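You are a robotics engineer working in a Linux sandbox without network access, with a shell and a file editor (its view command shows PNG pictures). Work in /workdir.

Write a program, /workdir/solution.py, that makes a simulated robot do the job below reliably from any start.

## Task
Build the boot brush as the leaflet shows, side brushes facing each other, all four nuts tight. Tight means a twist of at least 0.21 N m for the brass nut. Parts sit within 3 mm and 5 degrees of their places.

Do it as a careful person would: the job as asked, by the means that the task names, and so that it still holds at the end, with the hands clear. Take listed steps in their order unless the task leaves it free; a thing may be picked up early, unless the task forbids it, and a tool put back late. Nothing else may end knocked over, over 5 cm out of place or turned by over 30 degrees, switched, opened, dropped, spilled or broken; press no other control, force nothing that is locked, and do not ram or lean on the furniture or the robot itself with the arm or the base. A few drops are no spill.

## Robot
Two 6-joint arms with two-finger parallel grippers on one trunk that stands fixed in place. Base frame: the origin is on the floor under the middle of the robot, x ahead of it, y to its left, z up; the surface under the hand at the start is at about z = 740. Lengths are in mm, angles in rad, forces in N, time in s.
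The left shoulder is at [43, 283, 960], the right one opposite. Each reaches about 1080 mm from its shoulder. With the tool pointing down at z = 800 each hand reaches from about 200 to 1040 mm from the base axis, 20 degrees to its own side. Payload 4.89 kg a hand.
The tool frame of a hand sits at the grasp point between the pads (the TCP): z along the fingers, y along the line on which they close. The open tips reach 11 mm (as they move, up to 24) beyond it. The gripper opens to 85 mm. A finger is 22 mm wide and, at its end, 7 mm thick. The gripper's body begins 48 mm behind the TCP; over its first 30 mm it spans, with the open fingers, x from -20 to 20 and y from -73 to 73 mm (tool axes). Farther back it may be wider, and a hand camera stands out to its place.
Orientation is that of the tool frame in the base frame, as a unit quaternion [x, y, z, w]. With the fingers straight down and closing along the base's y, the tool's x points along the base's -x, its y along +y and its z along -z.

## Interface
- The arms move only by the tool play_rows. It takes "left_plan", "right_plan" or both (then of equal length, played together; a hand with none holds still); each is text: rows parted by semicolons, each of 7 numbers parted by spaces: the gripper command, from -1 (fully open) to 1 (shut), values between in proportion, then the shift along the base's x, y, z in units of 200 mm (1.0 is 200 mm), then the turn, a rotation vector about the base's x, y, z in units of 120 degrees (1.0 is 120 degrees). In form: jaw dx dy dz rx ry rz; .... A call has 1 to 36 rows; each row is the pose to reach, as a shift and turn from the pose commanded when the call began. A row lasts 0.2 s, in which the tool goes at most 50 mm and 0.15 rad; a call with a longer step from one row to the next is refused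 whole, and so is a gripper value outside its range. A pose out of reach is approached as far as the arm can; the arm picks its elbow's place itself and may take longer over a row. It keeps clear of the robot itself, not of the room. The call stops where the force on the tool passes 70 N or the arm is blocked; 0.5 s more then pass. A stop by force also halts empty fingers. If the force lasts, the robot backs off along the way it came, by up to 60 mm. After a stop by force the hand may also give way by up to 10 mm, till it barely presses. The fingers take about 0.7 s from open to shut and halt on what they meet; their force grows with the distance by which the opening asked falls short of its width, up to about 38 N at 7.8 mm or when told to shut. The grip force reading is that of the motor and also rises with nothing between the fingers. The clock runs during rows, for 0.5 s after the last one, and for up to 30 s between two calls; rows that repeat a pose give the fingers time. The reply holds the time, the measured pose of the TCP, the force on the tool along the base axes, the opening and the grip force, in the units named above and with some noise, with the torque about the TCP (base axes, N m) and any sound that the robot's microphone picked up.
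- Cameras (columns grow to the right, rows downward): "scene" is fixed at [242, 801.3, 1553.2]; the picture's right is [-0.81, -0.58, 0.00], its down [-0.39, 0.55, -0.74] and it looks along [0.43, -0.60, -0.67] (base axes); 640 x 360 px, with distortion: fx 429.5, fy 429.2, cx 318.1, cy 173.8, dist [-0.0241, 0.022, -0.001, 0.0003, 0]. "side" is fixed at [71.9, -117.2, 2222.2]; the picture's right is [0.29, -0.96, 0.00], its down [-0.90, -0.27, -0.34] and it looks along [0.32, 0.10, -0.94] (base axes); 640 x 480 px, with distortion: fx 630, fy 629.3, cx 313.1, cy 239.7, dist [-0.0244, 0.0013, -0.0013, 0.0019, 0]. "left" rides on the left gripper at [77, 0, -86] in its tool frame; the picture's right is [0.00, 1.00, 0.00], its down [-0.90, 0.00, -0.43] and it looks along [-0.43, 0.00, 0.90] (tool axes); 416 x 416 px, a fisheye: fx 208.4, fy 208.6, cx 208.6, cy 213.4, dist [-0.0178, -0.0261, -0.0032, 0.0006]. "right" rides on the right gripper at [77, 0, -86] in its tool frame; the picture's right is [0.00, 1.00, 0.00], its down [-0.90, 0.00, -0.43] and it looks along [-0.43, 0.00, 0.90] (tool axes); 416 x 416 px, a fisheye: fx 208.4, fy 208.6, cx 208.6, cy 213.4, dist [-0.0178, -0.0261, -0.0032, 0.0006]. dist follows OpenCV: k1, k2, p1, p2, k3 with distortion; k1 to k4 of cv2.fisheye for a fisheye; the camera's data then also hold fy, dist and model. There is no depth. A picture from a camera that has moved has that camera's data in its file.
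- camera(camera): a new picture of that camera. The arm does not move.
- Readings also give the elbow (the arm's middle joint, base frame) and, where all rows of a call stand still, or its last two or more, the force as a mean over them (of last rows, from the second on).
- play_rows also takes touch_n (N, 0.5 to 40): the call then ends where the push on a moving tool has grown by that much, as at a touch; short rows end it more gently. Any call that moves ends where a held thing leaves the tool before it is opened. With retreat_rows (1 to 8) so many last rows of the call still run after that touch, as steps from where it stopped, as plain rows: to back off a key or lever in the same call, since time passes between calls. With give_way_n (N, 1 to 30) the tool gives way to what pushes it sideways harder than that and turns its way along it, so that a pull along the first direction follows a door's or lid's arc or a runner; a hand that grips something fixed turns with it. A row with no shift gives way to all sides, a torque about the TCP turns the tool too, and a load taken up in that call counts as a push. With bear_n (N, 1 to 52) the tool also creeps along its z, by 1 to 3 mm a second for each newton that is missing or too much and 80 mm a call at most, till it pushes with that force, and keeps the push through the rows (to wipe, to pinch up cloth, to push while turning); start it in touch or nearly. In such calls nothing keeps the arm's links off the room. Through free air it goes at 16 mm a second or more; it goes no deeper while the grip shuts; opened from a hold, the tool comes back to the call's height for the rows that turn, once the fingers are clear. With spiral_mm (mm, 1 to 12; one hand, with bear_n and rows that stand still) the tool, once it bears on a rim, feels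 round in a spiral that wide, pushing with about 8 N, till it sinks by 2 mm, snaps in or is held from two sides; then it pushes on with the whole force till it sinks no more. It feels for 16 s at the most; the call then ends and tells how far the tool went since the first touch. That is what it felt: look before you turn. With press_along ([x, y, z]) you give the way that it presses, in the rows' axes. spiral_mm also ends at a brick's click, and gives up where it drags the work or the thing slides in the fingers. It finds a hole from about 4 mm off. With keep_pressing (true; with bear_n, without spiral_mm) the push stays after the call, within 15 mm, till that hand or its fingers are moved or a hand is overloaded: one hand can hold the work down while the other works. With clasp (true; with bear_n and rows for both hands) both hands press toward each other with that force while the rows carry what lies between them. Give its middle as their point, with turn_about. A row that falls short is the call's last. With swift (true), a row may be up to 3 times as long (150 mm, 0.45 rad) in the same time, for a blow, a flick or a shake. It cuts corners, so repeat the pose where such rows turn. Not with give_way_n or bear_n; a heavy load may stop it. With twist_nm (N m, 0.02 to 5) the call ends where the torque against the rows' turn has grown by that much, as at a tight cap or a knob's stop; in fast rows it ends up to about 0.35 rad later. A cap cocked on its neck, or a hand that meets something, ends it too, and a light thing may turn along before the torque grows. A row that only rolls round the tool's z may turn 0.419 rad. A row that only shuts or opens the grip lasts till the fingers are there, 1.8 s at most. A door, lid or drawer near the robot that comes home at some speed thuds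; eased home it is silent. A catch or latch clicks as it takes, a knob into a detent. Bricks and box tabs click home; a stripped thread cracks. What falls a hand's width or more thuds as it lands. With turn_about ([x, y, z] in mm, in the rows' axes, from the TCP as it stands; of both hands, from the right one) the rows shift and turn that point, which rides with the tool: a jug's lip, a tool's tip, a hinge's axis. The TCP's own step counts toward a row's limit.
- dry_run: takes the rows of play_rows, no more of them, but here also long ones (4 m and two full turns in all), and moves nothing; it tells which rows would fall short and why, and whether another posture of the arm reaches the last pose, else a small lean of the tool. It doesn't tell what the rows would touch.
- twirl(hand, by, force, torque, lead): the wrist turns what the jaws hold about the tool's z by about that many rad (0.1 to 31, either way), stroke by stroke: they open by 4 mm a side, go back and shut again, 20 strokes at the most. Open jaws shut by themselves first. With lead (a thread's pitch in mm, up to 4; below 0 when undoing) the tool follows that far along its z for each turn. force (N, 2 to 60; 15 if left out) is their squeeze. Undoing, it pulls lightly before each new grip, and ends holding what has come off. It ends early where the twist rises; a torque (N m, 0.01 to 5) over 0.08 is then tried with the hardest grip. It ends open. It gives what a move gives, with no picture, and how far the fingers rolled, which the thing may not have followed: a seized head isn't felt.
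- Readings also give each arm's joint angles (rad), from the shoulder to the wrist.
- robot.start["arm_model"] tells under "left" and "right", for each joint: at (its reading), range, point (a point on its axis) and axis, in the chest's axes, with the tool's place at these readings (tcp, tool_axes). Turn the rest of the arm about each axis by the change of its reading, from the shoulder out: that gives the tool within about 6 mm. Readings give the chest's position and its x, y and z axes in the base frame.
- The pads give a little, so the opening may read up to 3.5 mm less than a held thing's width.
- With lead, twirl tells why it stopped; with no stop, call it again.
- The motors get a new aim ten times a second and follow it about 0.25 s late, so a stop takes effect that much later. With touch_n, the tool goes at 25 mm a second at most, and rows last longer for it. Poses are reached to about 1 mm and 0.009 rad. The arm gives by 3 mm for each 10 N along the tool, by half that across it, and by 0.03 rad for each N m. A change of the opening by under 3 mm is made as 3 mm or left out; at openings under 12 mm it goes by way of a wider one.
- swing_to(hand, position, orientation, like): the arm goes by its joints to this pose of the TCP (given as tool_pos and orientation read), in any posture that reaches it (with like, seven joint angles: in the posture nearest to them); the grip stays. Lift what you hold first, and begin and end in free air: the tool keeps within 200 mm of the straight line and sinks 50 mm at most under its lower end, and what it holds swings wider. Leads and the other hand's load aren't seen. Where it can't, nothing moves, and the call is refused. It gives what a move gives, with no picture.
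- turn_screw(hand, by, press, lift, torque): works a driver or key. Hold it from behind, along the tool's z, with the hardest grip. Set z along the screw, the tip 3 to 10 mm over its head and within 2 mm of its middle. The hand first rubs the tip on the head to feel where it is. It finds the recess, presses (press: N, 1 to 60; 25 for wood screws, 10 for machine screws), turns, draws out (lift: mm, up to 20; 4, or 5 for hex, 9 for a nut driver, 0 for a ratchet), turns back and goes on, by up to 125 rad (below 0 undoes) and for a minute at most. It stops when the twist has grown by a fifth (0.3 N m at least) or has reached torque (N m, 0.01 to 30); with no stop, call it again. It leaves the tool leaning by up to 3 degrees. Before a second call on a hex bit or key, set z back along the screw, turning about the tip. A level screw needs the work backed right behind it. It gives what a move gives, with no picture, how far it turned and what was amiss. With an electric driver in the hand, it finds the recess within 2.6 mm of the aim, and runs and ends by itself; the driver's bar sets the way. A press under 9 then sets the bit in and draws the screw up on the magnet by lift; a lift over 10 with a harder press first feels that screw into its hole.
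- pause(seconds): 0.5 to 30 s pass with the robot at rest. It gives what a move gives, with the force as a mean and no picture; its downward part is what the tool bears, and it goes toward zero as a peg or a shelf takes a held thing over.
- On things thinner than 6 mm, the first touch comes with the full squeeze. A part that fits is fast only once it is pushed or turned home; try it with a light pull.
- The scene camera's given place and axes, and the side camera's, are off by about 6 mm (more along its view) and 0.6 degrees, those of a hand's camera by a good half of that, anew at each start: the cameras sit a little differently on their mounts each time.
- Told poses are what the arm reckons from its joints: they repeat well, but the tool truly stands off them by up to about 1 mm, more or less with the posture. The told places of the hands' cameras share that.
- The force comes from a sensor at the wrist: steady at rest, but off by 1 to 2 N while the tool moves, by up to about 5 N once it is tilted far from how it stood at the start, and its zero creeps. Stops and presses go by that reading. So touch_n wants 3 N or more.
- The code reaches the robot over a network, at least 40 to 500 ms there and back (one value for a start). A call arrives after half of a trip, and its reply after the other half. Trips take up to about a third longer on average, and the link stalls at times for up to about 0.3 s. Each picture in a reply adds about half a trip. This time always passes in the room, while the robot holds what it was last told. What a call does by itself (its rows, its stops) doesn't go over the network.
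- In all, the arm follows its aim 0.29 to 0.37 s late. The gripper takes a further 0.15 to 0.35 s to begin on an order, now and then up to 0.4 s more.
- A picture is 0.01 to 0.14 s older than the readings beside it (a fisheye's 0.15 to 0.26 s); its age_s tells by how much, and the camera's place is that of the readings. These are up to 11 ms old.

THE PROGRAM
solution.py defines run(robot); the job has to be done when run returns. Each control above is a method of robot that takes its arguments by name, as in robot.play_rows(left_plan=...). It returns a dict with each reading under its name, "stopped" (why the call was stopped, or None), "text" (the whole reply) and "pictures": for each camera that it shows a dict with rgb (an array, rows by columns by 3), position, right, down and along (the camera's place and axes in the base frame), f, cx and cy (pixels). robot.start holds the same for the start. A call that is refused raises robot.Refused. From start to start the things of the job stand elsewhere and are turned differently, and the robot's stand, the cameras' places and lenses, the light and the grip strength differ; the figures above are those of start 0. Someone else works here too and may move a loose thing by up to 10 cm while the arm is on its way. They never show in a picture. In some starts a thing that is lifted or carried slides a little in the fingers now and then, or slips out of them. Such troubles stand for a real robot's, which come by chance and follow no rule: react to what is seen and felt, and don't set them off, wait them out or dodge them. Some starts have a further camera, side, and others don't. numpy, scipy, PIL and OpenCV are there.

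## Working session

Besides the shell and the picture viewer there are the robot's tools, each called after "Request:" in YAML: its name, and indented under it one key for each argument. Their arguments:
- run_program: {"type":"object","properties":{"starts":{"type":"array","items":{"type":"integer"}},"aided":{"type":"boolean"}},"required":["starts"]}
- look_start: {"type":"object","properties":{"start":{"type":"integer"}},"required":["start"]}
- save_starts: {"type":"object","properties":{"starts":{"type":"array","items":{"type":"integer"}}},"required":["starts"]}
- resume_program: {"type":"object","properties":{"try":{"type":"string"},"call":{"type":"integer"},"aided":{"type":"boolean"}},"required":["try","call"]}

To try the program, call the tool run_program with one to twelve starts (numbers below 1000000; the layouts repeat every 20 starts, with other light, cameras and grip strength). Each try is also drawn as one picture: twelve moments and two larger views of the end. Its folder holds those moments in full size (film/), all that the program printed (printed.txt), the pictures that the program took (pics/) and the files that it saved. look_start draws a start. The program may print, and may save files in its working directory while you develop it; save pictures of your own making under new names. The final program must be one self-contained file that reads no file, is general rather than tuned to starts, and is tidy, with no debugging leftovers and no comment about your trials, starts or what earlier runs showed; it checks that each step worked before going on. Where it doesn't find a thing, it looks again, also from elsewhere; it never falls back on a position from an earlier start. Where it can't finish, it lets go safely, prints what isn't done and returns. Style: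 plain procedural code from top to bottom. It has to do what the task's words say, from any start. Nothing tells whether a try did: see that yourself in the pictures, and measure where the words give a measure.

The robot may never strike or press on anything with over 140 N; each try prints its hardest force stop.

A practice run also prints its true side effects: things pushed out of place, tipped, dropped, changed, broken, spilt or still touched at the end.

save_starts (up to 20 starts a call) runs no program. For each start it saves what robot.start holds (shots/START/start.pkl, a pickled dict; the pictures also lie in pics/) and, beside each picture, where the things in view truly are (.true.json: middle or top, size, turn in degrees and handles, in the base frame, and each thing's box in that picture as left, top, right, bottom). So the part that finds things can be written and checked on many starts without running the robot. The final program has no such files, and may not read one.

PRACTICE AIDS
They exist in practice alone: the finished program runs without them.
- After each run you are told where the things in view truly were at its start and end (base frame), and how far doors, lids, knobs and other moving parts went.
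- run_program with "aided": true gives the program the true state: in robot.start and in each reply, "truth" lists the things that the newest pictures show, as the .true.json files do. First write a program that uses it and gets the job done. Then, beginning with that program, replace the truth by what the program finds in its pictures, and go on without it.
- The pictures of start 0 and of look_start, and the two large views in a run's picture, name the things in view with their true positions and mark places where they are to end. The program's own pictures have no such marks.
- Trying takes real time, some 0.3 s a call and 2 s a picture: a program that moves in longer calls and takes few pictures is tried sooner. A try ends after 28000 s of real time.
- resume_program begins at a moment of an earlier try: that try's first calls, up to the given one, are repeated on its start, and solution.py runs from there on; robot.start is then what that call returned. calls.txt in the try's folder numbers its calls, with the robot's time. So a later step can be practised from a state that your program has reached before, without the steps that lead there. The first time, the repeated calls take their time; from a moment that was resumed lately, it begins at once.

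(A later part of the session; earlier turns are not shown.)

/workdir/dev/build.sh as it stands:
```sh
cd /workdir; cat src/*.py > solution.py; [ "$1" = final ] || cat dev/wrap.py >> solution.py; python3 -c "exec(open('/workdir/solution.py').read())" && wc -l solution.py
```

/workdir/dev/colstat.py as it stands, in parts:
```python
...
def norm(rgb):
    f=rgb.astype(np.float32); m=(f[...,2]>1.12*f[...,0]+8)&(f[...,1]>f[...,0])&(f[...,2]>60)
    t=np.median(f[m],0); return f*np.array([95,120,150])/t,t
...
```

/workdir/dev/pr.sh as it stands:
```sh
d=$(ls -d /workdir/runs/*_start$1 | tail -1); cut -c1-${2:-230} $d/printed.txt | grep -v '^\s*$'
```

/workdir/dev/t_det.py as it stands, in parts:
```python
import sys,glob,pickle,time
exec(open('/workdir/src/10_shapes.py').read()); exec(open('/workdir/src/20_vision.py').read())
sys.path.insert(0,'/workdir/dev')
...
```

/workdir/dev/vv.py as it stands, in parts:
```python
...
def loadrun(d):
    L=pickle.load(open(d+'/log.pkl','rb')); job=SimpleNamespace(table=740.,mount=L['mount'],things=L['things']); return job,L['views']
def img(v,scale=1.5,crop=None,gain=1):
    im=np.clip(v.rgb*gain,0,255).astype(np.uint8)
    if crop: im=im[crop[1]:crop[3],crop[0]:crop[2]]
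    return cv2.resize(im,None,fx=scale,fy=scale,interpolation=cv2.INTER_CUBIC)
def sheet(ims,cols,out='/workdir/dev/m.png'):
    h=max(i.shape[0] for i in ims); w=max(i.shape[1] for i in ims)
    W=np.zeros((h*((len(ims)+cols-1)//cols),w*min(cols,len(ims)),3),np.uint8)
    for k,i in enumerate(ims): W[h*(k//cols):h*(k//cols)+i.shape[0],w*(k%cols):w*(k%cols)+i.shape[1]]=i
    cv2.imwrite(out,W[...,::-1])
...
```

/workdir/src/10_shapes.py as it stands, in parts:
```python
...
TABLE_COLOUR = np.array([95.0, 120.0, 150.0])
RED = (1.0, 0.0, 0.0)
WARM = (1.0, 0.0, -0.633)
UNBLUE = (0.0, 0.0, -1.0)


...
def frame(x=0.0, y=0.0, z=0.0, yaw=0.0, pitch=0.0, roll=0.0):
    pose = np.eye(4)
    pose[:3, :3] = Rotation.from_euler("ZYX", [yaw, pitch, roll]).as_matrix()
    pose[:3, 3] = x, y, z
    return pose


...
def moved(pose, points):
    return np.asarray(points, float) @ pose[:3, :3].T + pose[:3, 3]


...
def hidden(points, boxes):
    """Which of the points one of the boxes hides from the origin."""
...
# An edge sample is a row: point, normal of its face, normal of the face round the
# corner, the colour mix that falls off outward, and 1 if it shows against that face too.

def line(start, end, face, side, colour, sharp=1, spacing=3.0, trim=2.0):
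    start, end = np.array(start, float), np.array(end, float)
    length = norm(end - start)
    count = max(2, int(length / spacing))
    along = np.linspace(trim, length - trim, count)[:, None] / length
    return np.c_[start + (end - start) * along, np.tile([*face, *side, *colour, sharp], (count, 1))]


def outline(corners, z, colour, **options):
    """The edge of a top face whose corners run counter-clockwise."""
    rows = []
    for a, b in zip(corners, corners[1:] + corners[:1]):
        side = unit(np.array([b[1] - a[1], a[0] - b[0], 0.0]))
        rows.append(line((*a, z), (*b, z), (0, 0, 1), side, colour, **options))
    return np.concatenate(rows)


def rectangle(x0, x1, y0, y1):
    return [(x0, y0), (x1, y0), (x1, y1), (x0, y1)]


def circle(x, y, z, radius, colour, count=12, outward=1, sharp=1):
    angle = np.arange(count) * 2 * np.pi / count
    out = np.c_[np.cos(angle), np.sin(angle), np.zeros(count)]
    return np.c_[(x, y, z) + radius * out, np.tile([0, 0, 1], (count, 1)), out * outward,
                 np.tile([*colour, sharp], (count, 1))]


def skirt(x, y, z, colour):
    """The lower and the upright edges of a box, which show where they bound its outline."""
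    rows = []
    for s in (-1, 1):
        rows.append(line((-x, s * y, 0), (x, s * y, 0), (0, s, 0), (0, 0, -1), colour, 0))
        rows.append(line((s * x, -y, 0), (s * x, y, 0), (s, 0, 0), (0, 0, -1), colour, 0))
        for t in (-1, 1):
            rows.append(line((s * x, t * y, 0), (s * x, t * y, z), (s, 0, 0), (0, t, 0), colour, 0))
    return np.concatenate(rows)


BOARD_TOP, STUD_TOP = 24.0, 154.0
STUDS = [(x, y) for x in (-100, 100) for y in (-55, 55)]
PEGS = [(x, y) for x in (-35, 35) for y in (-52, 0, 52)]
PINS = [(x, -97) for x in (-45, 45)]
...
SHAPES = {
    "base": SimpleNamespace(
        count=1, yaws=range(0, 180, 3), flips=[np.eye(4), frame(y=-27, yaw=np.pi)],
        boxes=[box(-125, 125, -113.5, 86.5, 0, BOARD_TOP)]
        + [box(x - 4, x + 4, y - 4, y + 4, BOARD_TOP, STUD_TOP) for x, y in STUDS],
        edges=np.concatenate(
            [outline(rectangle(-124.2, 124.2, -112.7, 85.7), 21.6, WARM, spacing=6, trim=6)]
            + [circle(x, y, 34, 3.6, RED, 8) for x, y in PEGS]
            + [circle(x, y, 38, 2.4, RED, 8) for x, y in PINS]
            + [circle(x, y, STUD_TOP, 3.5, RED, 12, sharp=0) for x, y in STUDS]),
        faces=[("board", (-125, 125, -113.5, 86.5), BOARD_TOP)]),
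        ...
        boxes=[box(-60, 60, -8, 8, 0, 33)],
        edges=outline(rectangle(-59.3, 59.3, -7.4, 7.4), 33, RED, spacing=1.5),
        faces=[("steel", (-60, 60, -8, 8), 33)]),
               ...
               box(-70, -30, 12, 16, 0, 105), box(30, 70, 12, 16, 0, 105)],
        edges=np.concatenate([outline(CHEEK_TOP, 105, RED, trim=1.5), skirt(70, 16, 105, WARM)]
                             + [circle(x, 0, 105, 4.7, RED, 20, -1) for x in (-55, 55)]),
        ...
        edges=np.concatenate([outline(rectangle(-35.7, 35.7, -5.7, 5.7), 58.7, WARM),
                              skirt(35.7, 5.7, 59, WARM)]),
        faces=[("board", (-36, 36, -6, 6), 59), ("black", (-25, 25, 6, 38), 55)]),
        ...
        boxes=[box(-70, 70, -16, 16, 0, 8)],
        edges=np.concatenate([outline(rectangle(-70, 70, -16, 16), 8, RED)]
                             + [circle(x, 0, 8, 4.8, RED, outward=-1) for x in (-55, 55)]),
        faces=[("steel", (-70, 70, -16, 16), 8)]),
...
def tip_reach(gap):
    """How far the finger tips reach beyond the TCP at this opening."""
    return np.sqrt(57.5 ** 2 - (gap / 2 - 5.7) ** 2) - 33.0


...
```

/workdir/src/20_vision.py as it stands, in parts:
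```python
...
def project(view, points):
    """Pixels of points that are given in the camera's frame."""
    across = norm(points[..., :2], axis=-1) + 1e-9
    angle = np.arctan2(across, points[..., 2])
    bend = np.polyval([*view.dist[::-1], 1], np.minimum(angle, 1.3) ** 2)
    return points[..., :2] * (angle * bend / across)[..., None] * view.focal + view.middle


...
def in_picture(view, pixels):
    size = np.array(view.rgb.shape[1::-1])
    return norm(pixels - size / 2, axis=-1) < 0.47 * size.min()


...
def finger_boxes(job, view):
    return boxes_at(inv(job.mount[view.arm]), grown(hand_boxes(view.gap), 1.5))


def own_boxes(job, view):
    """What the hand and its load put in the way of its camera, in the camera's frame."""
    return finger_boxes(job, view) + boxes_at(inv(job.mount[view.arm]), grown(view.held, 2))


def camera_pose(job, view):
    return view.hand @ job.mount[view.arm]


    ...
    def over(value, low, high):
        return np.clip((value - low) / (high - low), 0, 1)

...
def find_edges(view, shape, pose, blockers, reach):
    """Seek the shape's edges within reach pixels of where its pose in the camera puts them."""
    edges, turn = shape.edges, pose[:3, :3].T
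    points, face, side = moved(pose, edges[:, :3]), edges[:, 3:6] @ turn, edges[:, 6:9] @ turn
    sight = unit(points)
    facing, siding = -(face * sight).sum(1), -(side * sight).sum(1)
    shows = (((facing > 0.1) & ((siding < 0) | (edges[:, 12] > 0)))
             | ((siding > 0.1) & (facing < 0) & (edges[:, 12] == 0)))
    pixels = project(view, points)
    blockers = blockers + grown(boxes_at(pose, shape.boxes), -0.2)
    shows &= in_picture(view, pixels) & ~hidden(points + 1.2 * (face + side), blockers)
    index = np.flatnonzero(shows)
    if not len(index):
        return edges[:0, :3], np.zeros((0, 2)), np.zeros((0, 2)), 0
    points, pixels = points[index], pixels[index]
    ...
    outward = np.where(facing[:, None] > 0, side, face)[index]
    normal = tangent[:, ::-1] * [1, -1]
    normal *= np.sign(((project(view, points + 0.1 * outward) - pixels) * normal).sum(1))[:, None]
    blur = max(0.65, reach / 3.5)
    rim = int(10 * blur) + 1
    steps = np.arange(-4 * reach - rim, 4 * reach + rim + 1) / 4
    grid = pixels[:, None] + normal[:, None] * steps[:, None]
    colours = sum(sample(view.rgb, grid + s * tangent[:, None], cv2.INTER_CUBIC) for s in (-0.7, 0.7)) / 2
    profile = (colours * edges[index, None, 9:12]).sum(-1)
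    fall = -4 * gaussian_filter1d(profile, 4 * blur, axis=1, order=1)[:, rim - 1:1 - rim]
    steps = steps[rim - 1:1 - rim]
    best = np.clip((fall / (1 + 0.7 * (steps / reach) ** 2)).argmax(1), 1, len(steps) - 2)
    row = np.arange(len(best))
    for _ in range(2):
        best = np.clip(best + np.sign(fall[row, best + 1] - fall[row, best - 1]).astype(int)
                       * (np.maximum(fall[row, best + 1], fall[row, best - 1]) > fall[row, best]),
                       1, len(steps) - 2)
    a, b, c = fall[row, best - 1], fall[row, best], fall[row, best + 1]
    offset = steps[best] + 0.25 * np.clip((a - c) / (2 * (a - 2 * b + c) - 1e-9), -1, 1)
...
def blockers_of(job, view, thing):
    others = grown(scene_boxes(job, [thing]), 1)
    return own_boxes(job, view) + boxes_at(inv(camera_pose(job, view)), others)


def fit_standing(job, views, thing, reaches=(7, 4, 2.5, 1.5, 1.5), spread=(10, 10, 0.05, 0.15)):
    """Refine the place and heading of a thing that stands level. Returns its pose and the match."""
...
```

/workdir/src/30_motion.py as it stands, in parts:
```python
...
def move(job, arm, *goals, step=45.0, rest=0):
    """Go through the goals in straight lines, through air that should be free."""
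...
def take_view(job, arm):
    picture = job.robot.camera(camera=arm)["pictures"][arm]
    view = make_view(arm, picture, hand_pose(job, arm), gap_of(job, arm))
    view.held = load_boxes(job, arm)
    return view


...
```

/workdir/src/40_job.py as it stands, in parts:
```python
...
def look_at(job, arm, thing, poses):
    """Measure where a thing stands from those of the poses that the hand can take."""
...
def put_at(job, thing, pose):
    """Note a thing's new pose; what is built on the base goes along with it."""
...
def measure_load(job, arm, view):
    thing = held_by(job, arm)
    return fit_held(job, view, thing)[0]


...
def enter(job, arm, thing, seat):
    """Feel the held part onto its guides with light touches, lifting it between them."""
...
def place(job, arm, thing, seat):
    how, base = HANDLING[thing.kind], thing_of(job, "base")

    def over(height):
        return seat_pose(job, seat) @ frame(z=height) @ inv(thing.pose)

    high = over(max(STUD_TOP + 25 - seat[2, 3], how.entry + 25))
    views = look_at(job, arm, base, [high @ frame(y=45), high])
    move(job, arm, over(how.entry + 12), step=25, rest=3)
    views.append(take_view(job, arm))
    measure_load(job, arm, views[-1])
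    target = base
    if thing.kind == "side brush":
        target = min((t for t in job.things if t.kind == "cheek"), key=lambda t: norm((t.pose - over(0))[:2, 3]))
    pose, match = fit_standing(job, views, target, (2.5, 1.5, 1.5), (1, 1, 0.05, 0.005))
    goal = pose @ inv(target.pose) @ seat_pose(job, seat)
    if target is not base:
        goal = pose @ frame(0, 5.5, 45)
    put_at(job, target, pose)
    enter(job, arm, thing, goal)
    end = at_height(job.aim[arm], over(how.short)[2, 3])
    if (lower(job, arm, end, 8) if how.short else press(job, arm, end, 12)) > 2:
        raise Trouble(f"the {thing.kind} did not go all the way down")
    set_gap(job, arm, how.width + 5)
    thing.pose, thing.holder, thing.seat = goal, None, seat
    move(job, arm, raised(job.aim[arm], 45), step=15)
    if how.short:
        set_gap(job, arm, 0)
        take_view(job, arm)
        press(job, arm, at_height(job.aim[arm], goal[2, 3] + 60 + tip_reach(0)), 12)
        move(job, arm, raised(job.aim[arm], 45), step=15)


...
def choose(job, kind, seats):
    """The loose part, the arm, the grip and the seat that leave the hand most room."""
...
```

```bash
cd /workdir && sh dev/pr.sh 0 200 | grep "fit base" | tail -8; cat > dev/sv.py <<'E'
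# usage: sv.py start cols scale half id id ...   (half=208 → whole picture)
import sys,glob
A=sys.argv; __name__='m'
exec(open('/workdir/dev/vv.py').read())
d=A[1] if '/' in A[1] else sorted(glob.glob('/workdir/runs/*_start%s'%A[1]))[-1]
job,V=loadrun(d); cols,scale,half=int(A[2]),float(A[3]),int(A[4]); ims=[]
for spec in A[5:]:
    p=spec.split(':'); v=V[int(p[0])]; v.rgb=v.rgb.astype(np.float32); job.things=v.things
    c=np.array([int(q) for q in p[1].split(',')]) if len(p)>1 else np.array([208,208])
    x0,y0=np.clip(c-half,0,416-2*half)
    im=img(v,scale,(x0,y0,x0+2*half,y0+2*half),1.15)
    for kind,pose,held in v.fits:
        if held: P=inv(job.mount[v.arm])@pose; bl=finger_boxes(job,v)
        else:
            P=inv(camera_pose(job,v))@pose
            t=min([t for t in v.things if t.kind==kind and t.holder is None],key=lambda t:norm((t.pose-pose)[:3,3])); put=t.pose; bl=blockers_of(job,v,t)
        q,px,n,cnt=find_edges(v,SHAPES[kind],P,bl,2)
        if len(q):
            for a,b in zip(project(v,moved(P,q)),px):
                cv2.circle(im,tuple(np.round((a-[x0,y0]+.5)*scale-.5).astype(int)),1,(0,255,0),-1)
                cv2.circle(im,tuple(np.round((b-[x0,y0]+.5)*scale-.5).astype(int)),1 if scale>2 else 0,(255,0,0),-1)
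    cv2.putText(im,p[0],(4,16),0,.6,(255,255,0),2); ims.append(im)
sheet(ims,cols)
E
python3 dev/sv.py 0 3 1.25 208 27 30 65 68 74 75
```

```text
[ 298]   fit base v [47, 48] d [-0.63 -0.41  0.    0.16] m 0.95
[ 301]   fit base v [47, 48, 49] d [-0.07 -0.11  0.    0.03] m 0.95
[ 348]   fit base v [54, 55] d [ 0.13 -0.42 -0.   -0.01] m 0.95
[ 350]   fit base v [54, 55, 56] d [-0.   -0.01 -0.01  0.01] m 0.95
[ 408]   fit base v [59, 60] d [ 0.43 -0.3  -0.   -0.23] m 0.90
[ 410]   fit base v [59, 60, 61] d [-0.07  0.08 -0.    0.02] m 0.91
[ 472]   fit base v [66, 67] d [-3.05  0.25 -0.   -0.08] m 0.62
[ 541]   fit base v [74, 75] d [-2.65 -4.07  0.    3.82] m 0.42
```

View /workdir/dev/m.png

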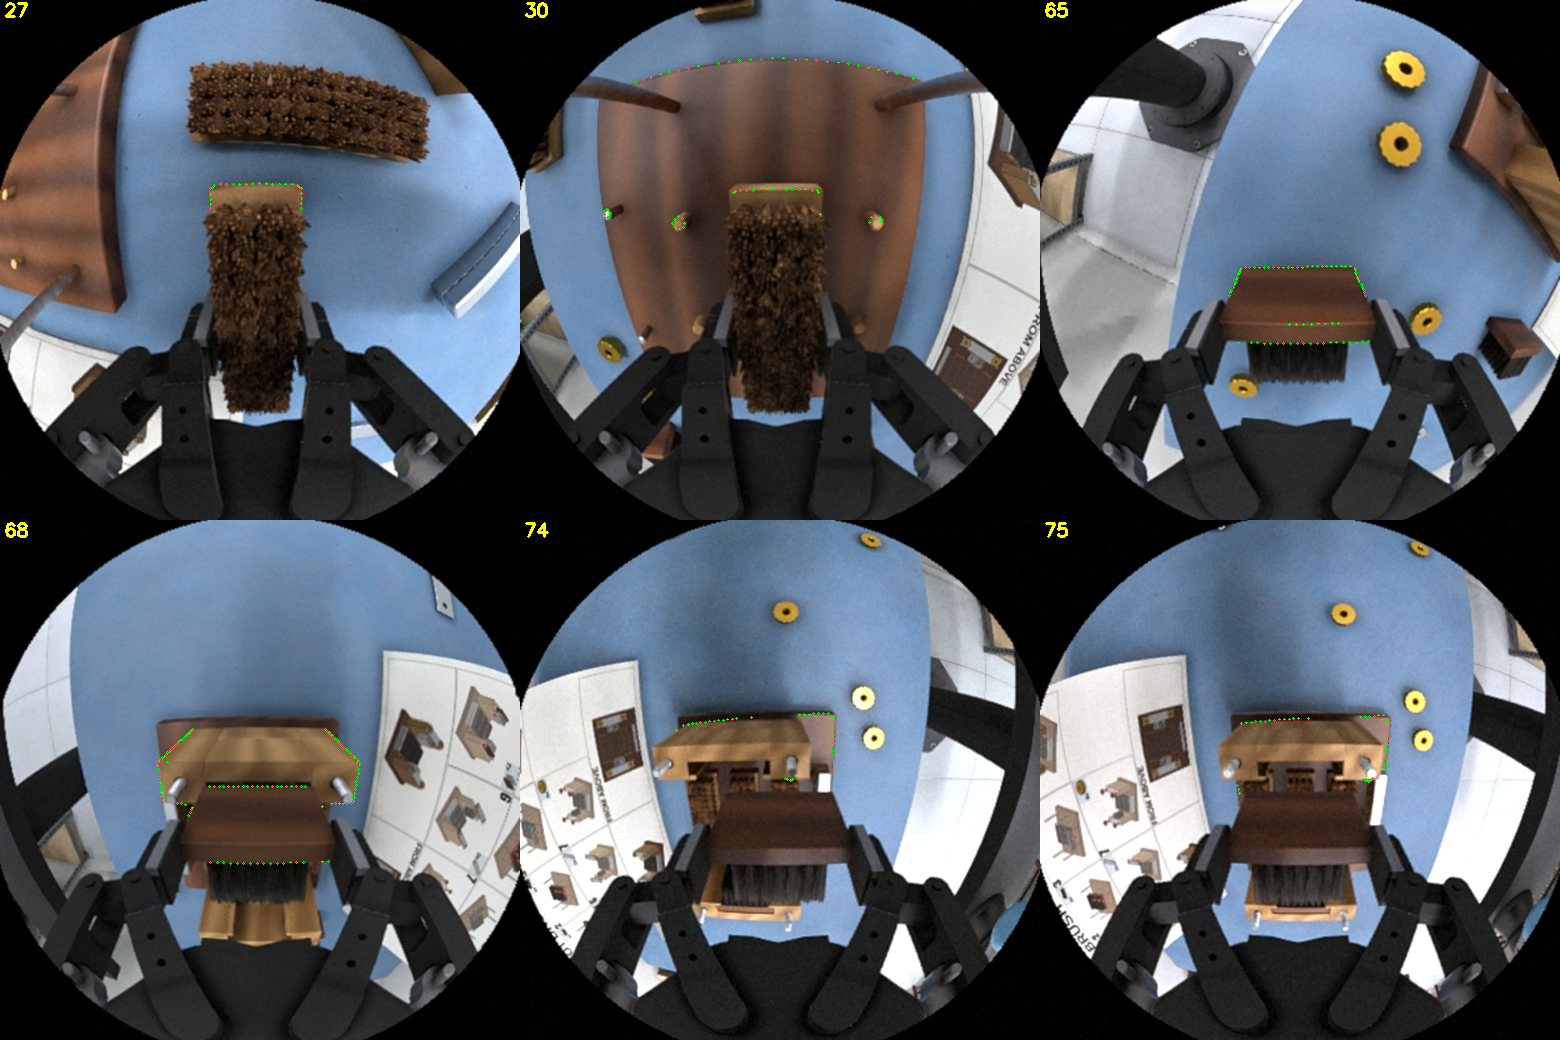

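```bash
cd /workdir && python3 - <<'E'
s=open('src/10_shapes.py').read()
s=s.replace("""RED = (1.0, 0.0, 0.0)
WARM = (1.0, 0.0, -0.633)
UNBLUE = (0.0, 0.0, -1.0)
""","""RED, WARM, WHITE, UNBLUE = range(4)
""")
s=s.replace("the colour mix that falls off outward","the shade that falls off outward")
s=s.replace("[*face, *side, *colour, sharp]","[*face, *side, shade, sharp]").replace("[*colour, sharp]","[shade, sharp]")
s=s.replace("side, colour,","side, shade,").replace("z, colour,","z, shade,").replace("radius, colour,","radius, shade,").replace("z, colour)","z, shade)").replace("), colour, 0)","), shade, 0)")
s=s.replace("21.6, WARM, spacing=6","21.6, UNBLUE, spacing=5")
s=s.replace("circle(x, y, 38, 2.4, RED, 8)","circle(x, y, 39, 2.4, WHITE, 8)").replace("circle(x, y, STUD_TOP, 3.5, RED, 12, sharp=0)","circle(x, y, STUD_TOP, 3.5, WHITE, 24, sharp=0)")
s=s.replace("skirt(70, 16, 105, WARM)","skirt(70, 16, 105, UNBLUE)").replace("skirt(35.7, 5.7, 59, WARM)","skirt(35.7, 5.7, 59, UNBLUE)")
s=s.replace("outline(rectangle(-59.3, 59.3, -7.4, 7.4), 33, RED,","outline(rectangle(-59.3, 59.3, -7.4, 7.4), 33, WHITE,")
s=s.replace("outline(rectangle(-70, 70, -16, 16), 8, RED)","outline(rectangle(-70, 70, -16, 16), 8, WHITE)").replace("circle(x, 0, 8, 4.8, RED, outward=-1)","circle(x, 0, 8, 4.8, WHITE, 20, -1)")
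open('src/10_shapes.py','w').write(s)
s=open('src/20_vision.py').read()
s=s.replace("edges[:, 12]","edges[:, 10]")
s=s.replace('''    profile = (colours * edges[index, None, 9:12]).sum(-1)
''','''    red, blue, shade = colours[..., 0], colours[..., 2], edges[index, 9].astype(int)
    profile = np.choose(shade[:, None], [red, red - 0.63 * blue, np.minimum(red, blue), -blue])
    on_table = np.roll(blue > 1.15 * red + 3, -int(4 * blur + 4), axis=1)
''')
s=s.replace('''[:, rim - 1:1 - rim]
    steps''','''
    fall = np.where(on_table | (shade[:, None] != UNBLUE), fall, 0)[:, rim - 1:1 - rim]
    steps''')
open('src/20_vision.py','w').write(s)
s=open('src/40_job.py').read()
a=s.index("    high = over(max(STUD_TOP + 25"); b=s.index("    enter(job, arm, thing, goal)")
s=s[:a]+'''    target = base
    if thing.kind == "side brush":
        target = min((t for t in job.things if t.kind == "cheek"), key=lambda t: norm((t.pose - over(0))[:2, 3]))
    high = over(max(STUD_TOP + 25 - seat[2, 3], how.entry + 25))
    views = look_at(job, arm, target, [high @ frame(y=45), high])
    on_target = seat if target is base else frame(0, 5.5, 45)
    move(job, arm, target.pose @ on_target @ frame(z=how.entry + 12) @ inv(thing.pose), step=25, rest=3)
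    views.append(take_view(job, arm))
    measure_load(job, arm, views[-1])
    put_at(job, target, fit_standing(job, views, target, (2.5, 1.5, 1.5), (1, 1, 0.05, 0.005))[0])
    goal = target.pose @ on_target
'''+s[b:]
s=s.replace("goal[2, 3] + 60 + tip_reach(0)","goal[2, 3] + 59 + tip_reach(0)")
open('src/40_job.py','w').write(s)
E
grep -n "colour" src/10_shapes.py; sed -n '/^def find_edges/,/^def fit_edges/p' src/20_vision.py | tail -28; sh dev/build.sh
```

```text
    tangent = unit(project(view, points + 0.1 * np.cross(face, side)[index]) - pixels)
    outward = np.where(facing[:, None] > 0, side, face)[index]
    normal = tangent[:, ::-1] * [1, -1]
    normal *= np.sign(((project(view, points + 0.1 * outward) - pixels) * normal).sum(1))[:, None]
    blur = max(0.65, reach / 3.5)
    rim = int(10 * blur) + 1
    steps = np.arange(-4 * reach - rim, 4 * reach + rim + 1) / 4
    grid = pixels[:, None] + normal[:, None] * steps[:, None]
    colours = sum(sample(view.rgb, grid + s * tangent[:, None], cv2.INTER_CUBIC) for s in (-0.7, 0.7)) / 2
    red, blue, shade = colours[..., 0], colours[..., 2], edges[index, 9].astype(int)
    profile = np.choose(shade[:, None], [red, red - 0.63 * blue, np.minimum(red, blue), -blue])
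    on_table = np.roll(blue > 1.15 * red + 3, -int(4 * blur + 4), axis=1)
    fall = -4 * gaussian_filter1d(profile, 4 * blur, axis=1, order=1)
    fall = np.where(on_table | (shade[:, None] != UNBLUE), fall, 0)[:, rim - 1:1 - rim]
    steps = steps[rim - 1:1 - rim]
    best = np.clip((fall / (1 + 0.7 * (steps / reach) ** 2)).argmax(1), 1, len(steps) - 2)
    row = np.arange(len(best))
    for _ in range(2):
        best = np.clip(best + np.sign(fall[row, best + 1] - fall[row, best - 1]).astype(int)
                       * (np.maximum(fall[row, best + 1], fall[row, best - 1]) > fall[row, best]),
                       1, len(steps) - 2)
    a, b, c = fall[row, best - 1], fall[row, best], fall[row, best + 1]
    offset = steps[best] + 0.25 * np.clip((a - c) / (2 * (a - 2 * b + c) - 1e-9), -1, 1)
    good = (b >= a) & (b >= c) & (b * blur > 2.3)
    return edges[index[good], :3], (pixels + normal * offset[:, None])[good], normal[good], len(index)


def fit_edges(views, shape, placing, blockers, spread, reaches):
1066 solution.py
```

Request:
run_program:
  starts: [0]

```text
start 0: the program ran to its end; ended at 579 s after 363 calls; force stops 0; side effects: boot side is still touched; picture: runs/013_start0/film.png
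truly, at the start (base frame, mm): boot brush base middle [633.0, 89.0, 817.0], turned -90.0 degrees; sole brush middle [448.0, 237.0, 760.0], turned 97.0 degrees; sole brush middle [612.0, 318.0, 760.0], turned -88.0 degrees; sole brush middle [705.0, 301.0, 760.0], turned 5.0 degrees; heel bar middle [668.0, 477.0, 757.0], turned 135.0 degrees; wooden cheek middle [662.0, -230.0, 792.0], turned 98.0 degrees; side brush middle [479.0, -174.0, 769.0], turned 114.0 degrees; top rail middle [730.0, -399.0, 744.0], turned -35.0 degrees; wooden cheek middle [507.0, 377.0, 792.0], turned -55.0 degrees; side brush middle [722.0, -149.0, 769.0], turned 103.0 degrees; top rail middle [901.0, 450.0, 744.0], turned 177.0 degrees; brass nut middle [476.0, -306.0, 747.0], turned 42.0 degrees; brass nut middle [594.0, -163.0, 747.0], turned -101.0 degrees; brass nut middle [478.0, -3.0, 747.0], turned -80.0 degrees; brass nut middle [497.0, -56.0, 747.0], turned -21.0 degrees; boot brush leaflet middle [890.0, 90.0, 873.0], turned -89.0 degrees
truly, at the end (base frame, mm): boot brush base middle [633.0, 89.0, 817.0], turned -90.0 degrees; sole brush middle [699.0, 89.0, 784.0], turned -90.0 degrees; sole brush middle [595.0, 90.0, 784.0], turned 90.0 degrees; sole brush middle [647.0, 90.0, 784.0], turned -90.0 degrees; heel bar middle [550.0, 90.0, 781.0], turned 90.0 degrees; wooden cheek middle [647.0, 190.0, 816.0], turned 90.0 degrees; side brush middle [646.0, 171.0, 951.0], turned 90.0 degrees; top rail middle [730.0, -399.0, 744.0], turned -35.0 degrees; wooden cheek middle [646.0, -11.0, 816.0], turned -90.0 degrees; side brush middle [722.0, -149.0, 769.0], turned 103.0 degrees; top rail middle [901.0, 450.0, 744.0], turned 177.0 degrees; brass nut middle [476.0,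 -306.0, 747.0], turned 42.0 degrees; brass nut middle [594.0, -163.0, 747.0], turned -101.0 degrees; brass nut middle [478.0, -3.0, 747.0], turned -80.0 degrees; brass nut middle [497.0, -56.0, 747.0], turned -21.0 degrees; boot brush leaflet middle [890.0, 90.0, 873.0], turned -89.0 degrees
```

```bash
cd /workdir && sh dev/pr.sh 0 520 | tail -n +5 | grep -v "PICK\|PLACE\|press left"
```

```text
[ 121]   fit sole brush v [24, 25, 26] d [-1.12 -0.3  -0.    0.11] m 0.97
[ 136]   held sole brush v 27 d [ 1.73  0.01  0.11 -0.01 -0.05  0.  ] m 0.75 gap 36.0
[ 144]   fit base v [28, 29] d [ 0.06  0.27 -0.    0.  ] m 0.85
[ 147]   held sole brush v 30 d [ 0.  0. -0.  0.  0.  0.] m 0.00 gap 36.0
[ 147]   fit base v [28, 29, 30] d [ 0.13  0.01 -0.01 -0.01] m 0.81
[ 153]   probes 1 (-0.1 -0.1 0.2 n2)>-6.1
[ 173]   fit sole brush v [31, 32] d [ 0.   -0.7  -0.   -0.01] m 0.97
[ 184]   held sole brush v 33 d [ 0.98 -0.05 -0.07  0.02  0.01 -0.  ] m 0.86 gap 36.0
[ 195]   fit base v [34, 35] d [-0.04 -0.28  0.    0.09] m 0.88
[ 197]   held sole brush v 36 d [0. 0. 0. 0. 0. 0.] m 0.00 gap 36.0
[ 197]   fit base v [34, 35, 36] d [ 0.29 -0.05 -0.    0.05] m 0.89
[ 209]   probes 1 (-0.1 0.3 0.0 n6)>-6.1
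[ 230]   fit sole brush v [37, 38] d [-0.    0.01 -0.   -0.23] m 0.96
[ 242]   held sole brush v 39 d [ 1.01 -0.06  0.15  0.03  0.03 -0.01] m 0.86 gap 36.0
[ 252]   fit base v [40, 41] d [-0.11  1.43 -0.   -0.13] m 0.79
[ 255]   held sole brush v 42 d [ 0.  0.  0. -0.  0. -0.] m 0.00 gap 36.0
[ 255]   fit base v [40, 41, 42] d [ 0.26 -0.21 -0.01 -0.07] m 0.75
[ 272]   probes 1 (-0.8 0.1 0.3 n10)>-6.0
[ 291]   fit heel bar v [43, 44, 45] d [-0.76 -0.73 -0.01 -0.46] m 0.89
[ 302]   held heel bar v 46 d [ 0.39 -0.14  1.34  0.05  0.3  -0.  ] m 0.89 gap 15.8
[ 308]   fit base v [47, 48] d [-0.4  -1.63 -0.    0.15] m 0.86
[ 311]   held heel bar v 49 d [-0.47  0.05  0.69  0.02  0.16 -0.  ] m 0.90 gap 15.8
[ 311]   fit base v [47, 48, 49] d [ 0.27  0.   -0.    0.05] m 0.91
[ 316]   probes 1 (0.0 -0.2 -0.1 n1)>-5.8
[ 337]   fit cheek v [50, 51, 52] d [ 0.44 -0.38 -0.02 -0.15] m 1.00
[ 348]   held cheek v 53 d [ 0.28 -0.31 -0.3   0.15 -0.18  0.01] m 0.94 gap 14.8
[ 354]   fit base v [54, 55] d [ 0.15  0.03  0.   -0.09] m 0.93
[ 356]   held cheek v 56 d [ 0.06 -0.04 -0.13 -0.02 -0.04  0.  ] m 0.90 gap 14.8
[ 356]   fit base v [54, 55, 56] d [ 0.26  0.15  0.   -0.06] m 0.95
[ 380]   probes 2 (0.0 -0.3 -0.3 n4)>-1.8 (0.8 0.0 0.1 n8)>-5.0
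[ 416]   fit cheek v [57, 58, 59] d [ 0.4  -0.58 -0.02 -0.05] m 0.99
[ 428]   held cheek v 60 d [ 0.64  0.57 -0.88 -0.16 -0.32 -0.02] m 1.00 gap 14.8
[ 432]   fit base v [61] d [-3.06  0.54 -0.    0.33] m 0.93
[ 434]   held cheek v 62 d [-0.02  0.02 -0.01  0.06 -0.01 -0.01] m 0.93 gap 14.8
[ 434]   fit base v [61, 62] d [-0.08 -0.02 -0.01 -0.05] m 0.92
[ 516]   probes 5 (0.1 -0.3 0.3 n9)>-2.6 (-0.6 0.2 -0.3 n10)>-2.4 .. (-0.2 -0.5 0.3 n7)>-3.3 (0.3 -0.4 -0.4 n10)>-6.1
[ 558]   fit side brush v [63, 64, 65] d [-0.13 -0.43 -0.01 -0.01] m 0.95
[ 572]   held side brush v 66 d [ 0.96 -0.13 -0.76 -0.01 -0.13 -0.03] m 0.71 gap 72.0
[ 579]   fit cheek v [67, 68] d [ 0.57  1.31 -0.   -0.21] m 0.47
run
    (fit_nut if kind == "nut" else place)(job, arm, thing, seat)
    ~~~~~~~~~~~~~~~~~~~~~~~~~~~~~~~~~~~~~^^^^^^^^^^^^^^^^^^^^^^^
  File "solution.py", line 1005, in g
    r = f(*a, **k)
  File "solution.py", line 886, in place
    views = look_at(job, arm, target, [high @ frame(y=45), high])
  File "solution.py", line 778, in look_at
    raise Trouble(f"the {thing.kind} is not where it was")
<run_path>.Trouble: the cheek is not where it was
```

```bash
cd /workdir && python3 - <<'E'
import sys; __name__='m'
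exec(open('/workdir/dev/vv.py').read())
job,V=loadrun('runs/013_start0'); ims=[]
def crop(v,p,half=20,scale=6):
    b=[t for t in v.things if t.kind=='base'][0]
    c=project(v,moved(inv(camera_pose(job,v))@b.pose,p)); 
    if not in_picture(v,c) or hidden(moved(inv(camera_pose(job,v))@b.pose,[p]),own_boxes(job,v))[0]: return
    x0,y0=np.clip((c-half).astype(int),0,416-2*half); im=img(v,scale,(x0,y0,x0+2*half,y0+2*half),1.1)
    cv2.drawMarker(im,tuple(np.round((c-[x0,y0]+.5)*scale-.5).astype(int)),(255,0,0),0,7); cv2.putText(im,str(v.id),(3,14),0,.5,(255,255,0),1); ims.append(im)
for i in (18,28,54,56,61,67):
    for x,y in STUDS: crop(V[i],[x,y,154])
for i in (30,49):
    for x,y in PEGS: crop(V[i],[x,y,34])
    for x,y in PINS: crop(V[i],[x,y,40])
for i in (24,37,65,66):
    for x in (-125,125):
        for y in (-113.5,86.5): crop(V[i],[x,y,12])
sheet(ims[:36],6)
E
```

```text
(no output)
```

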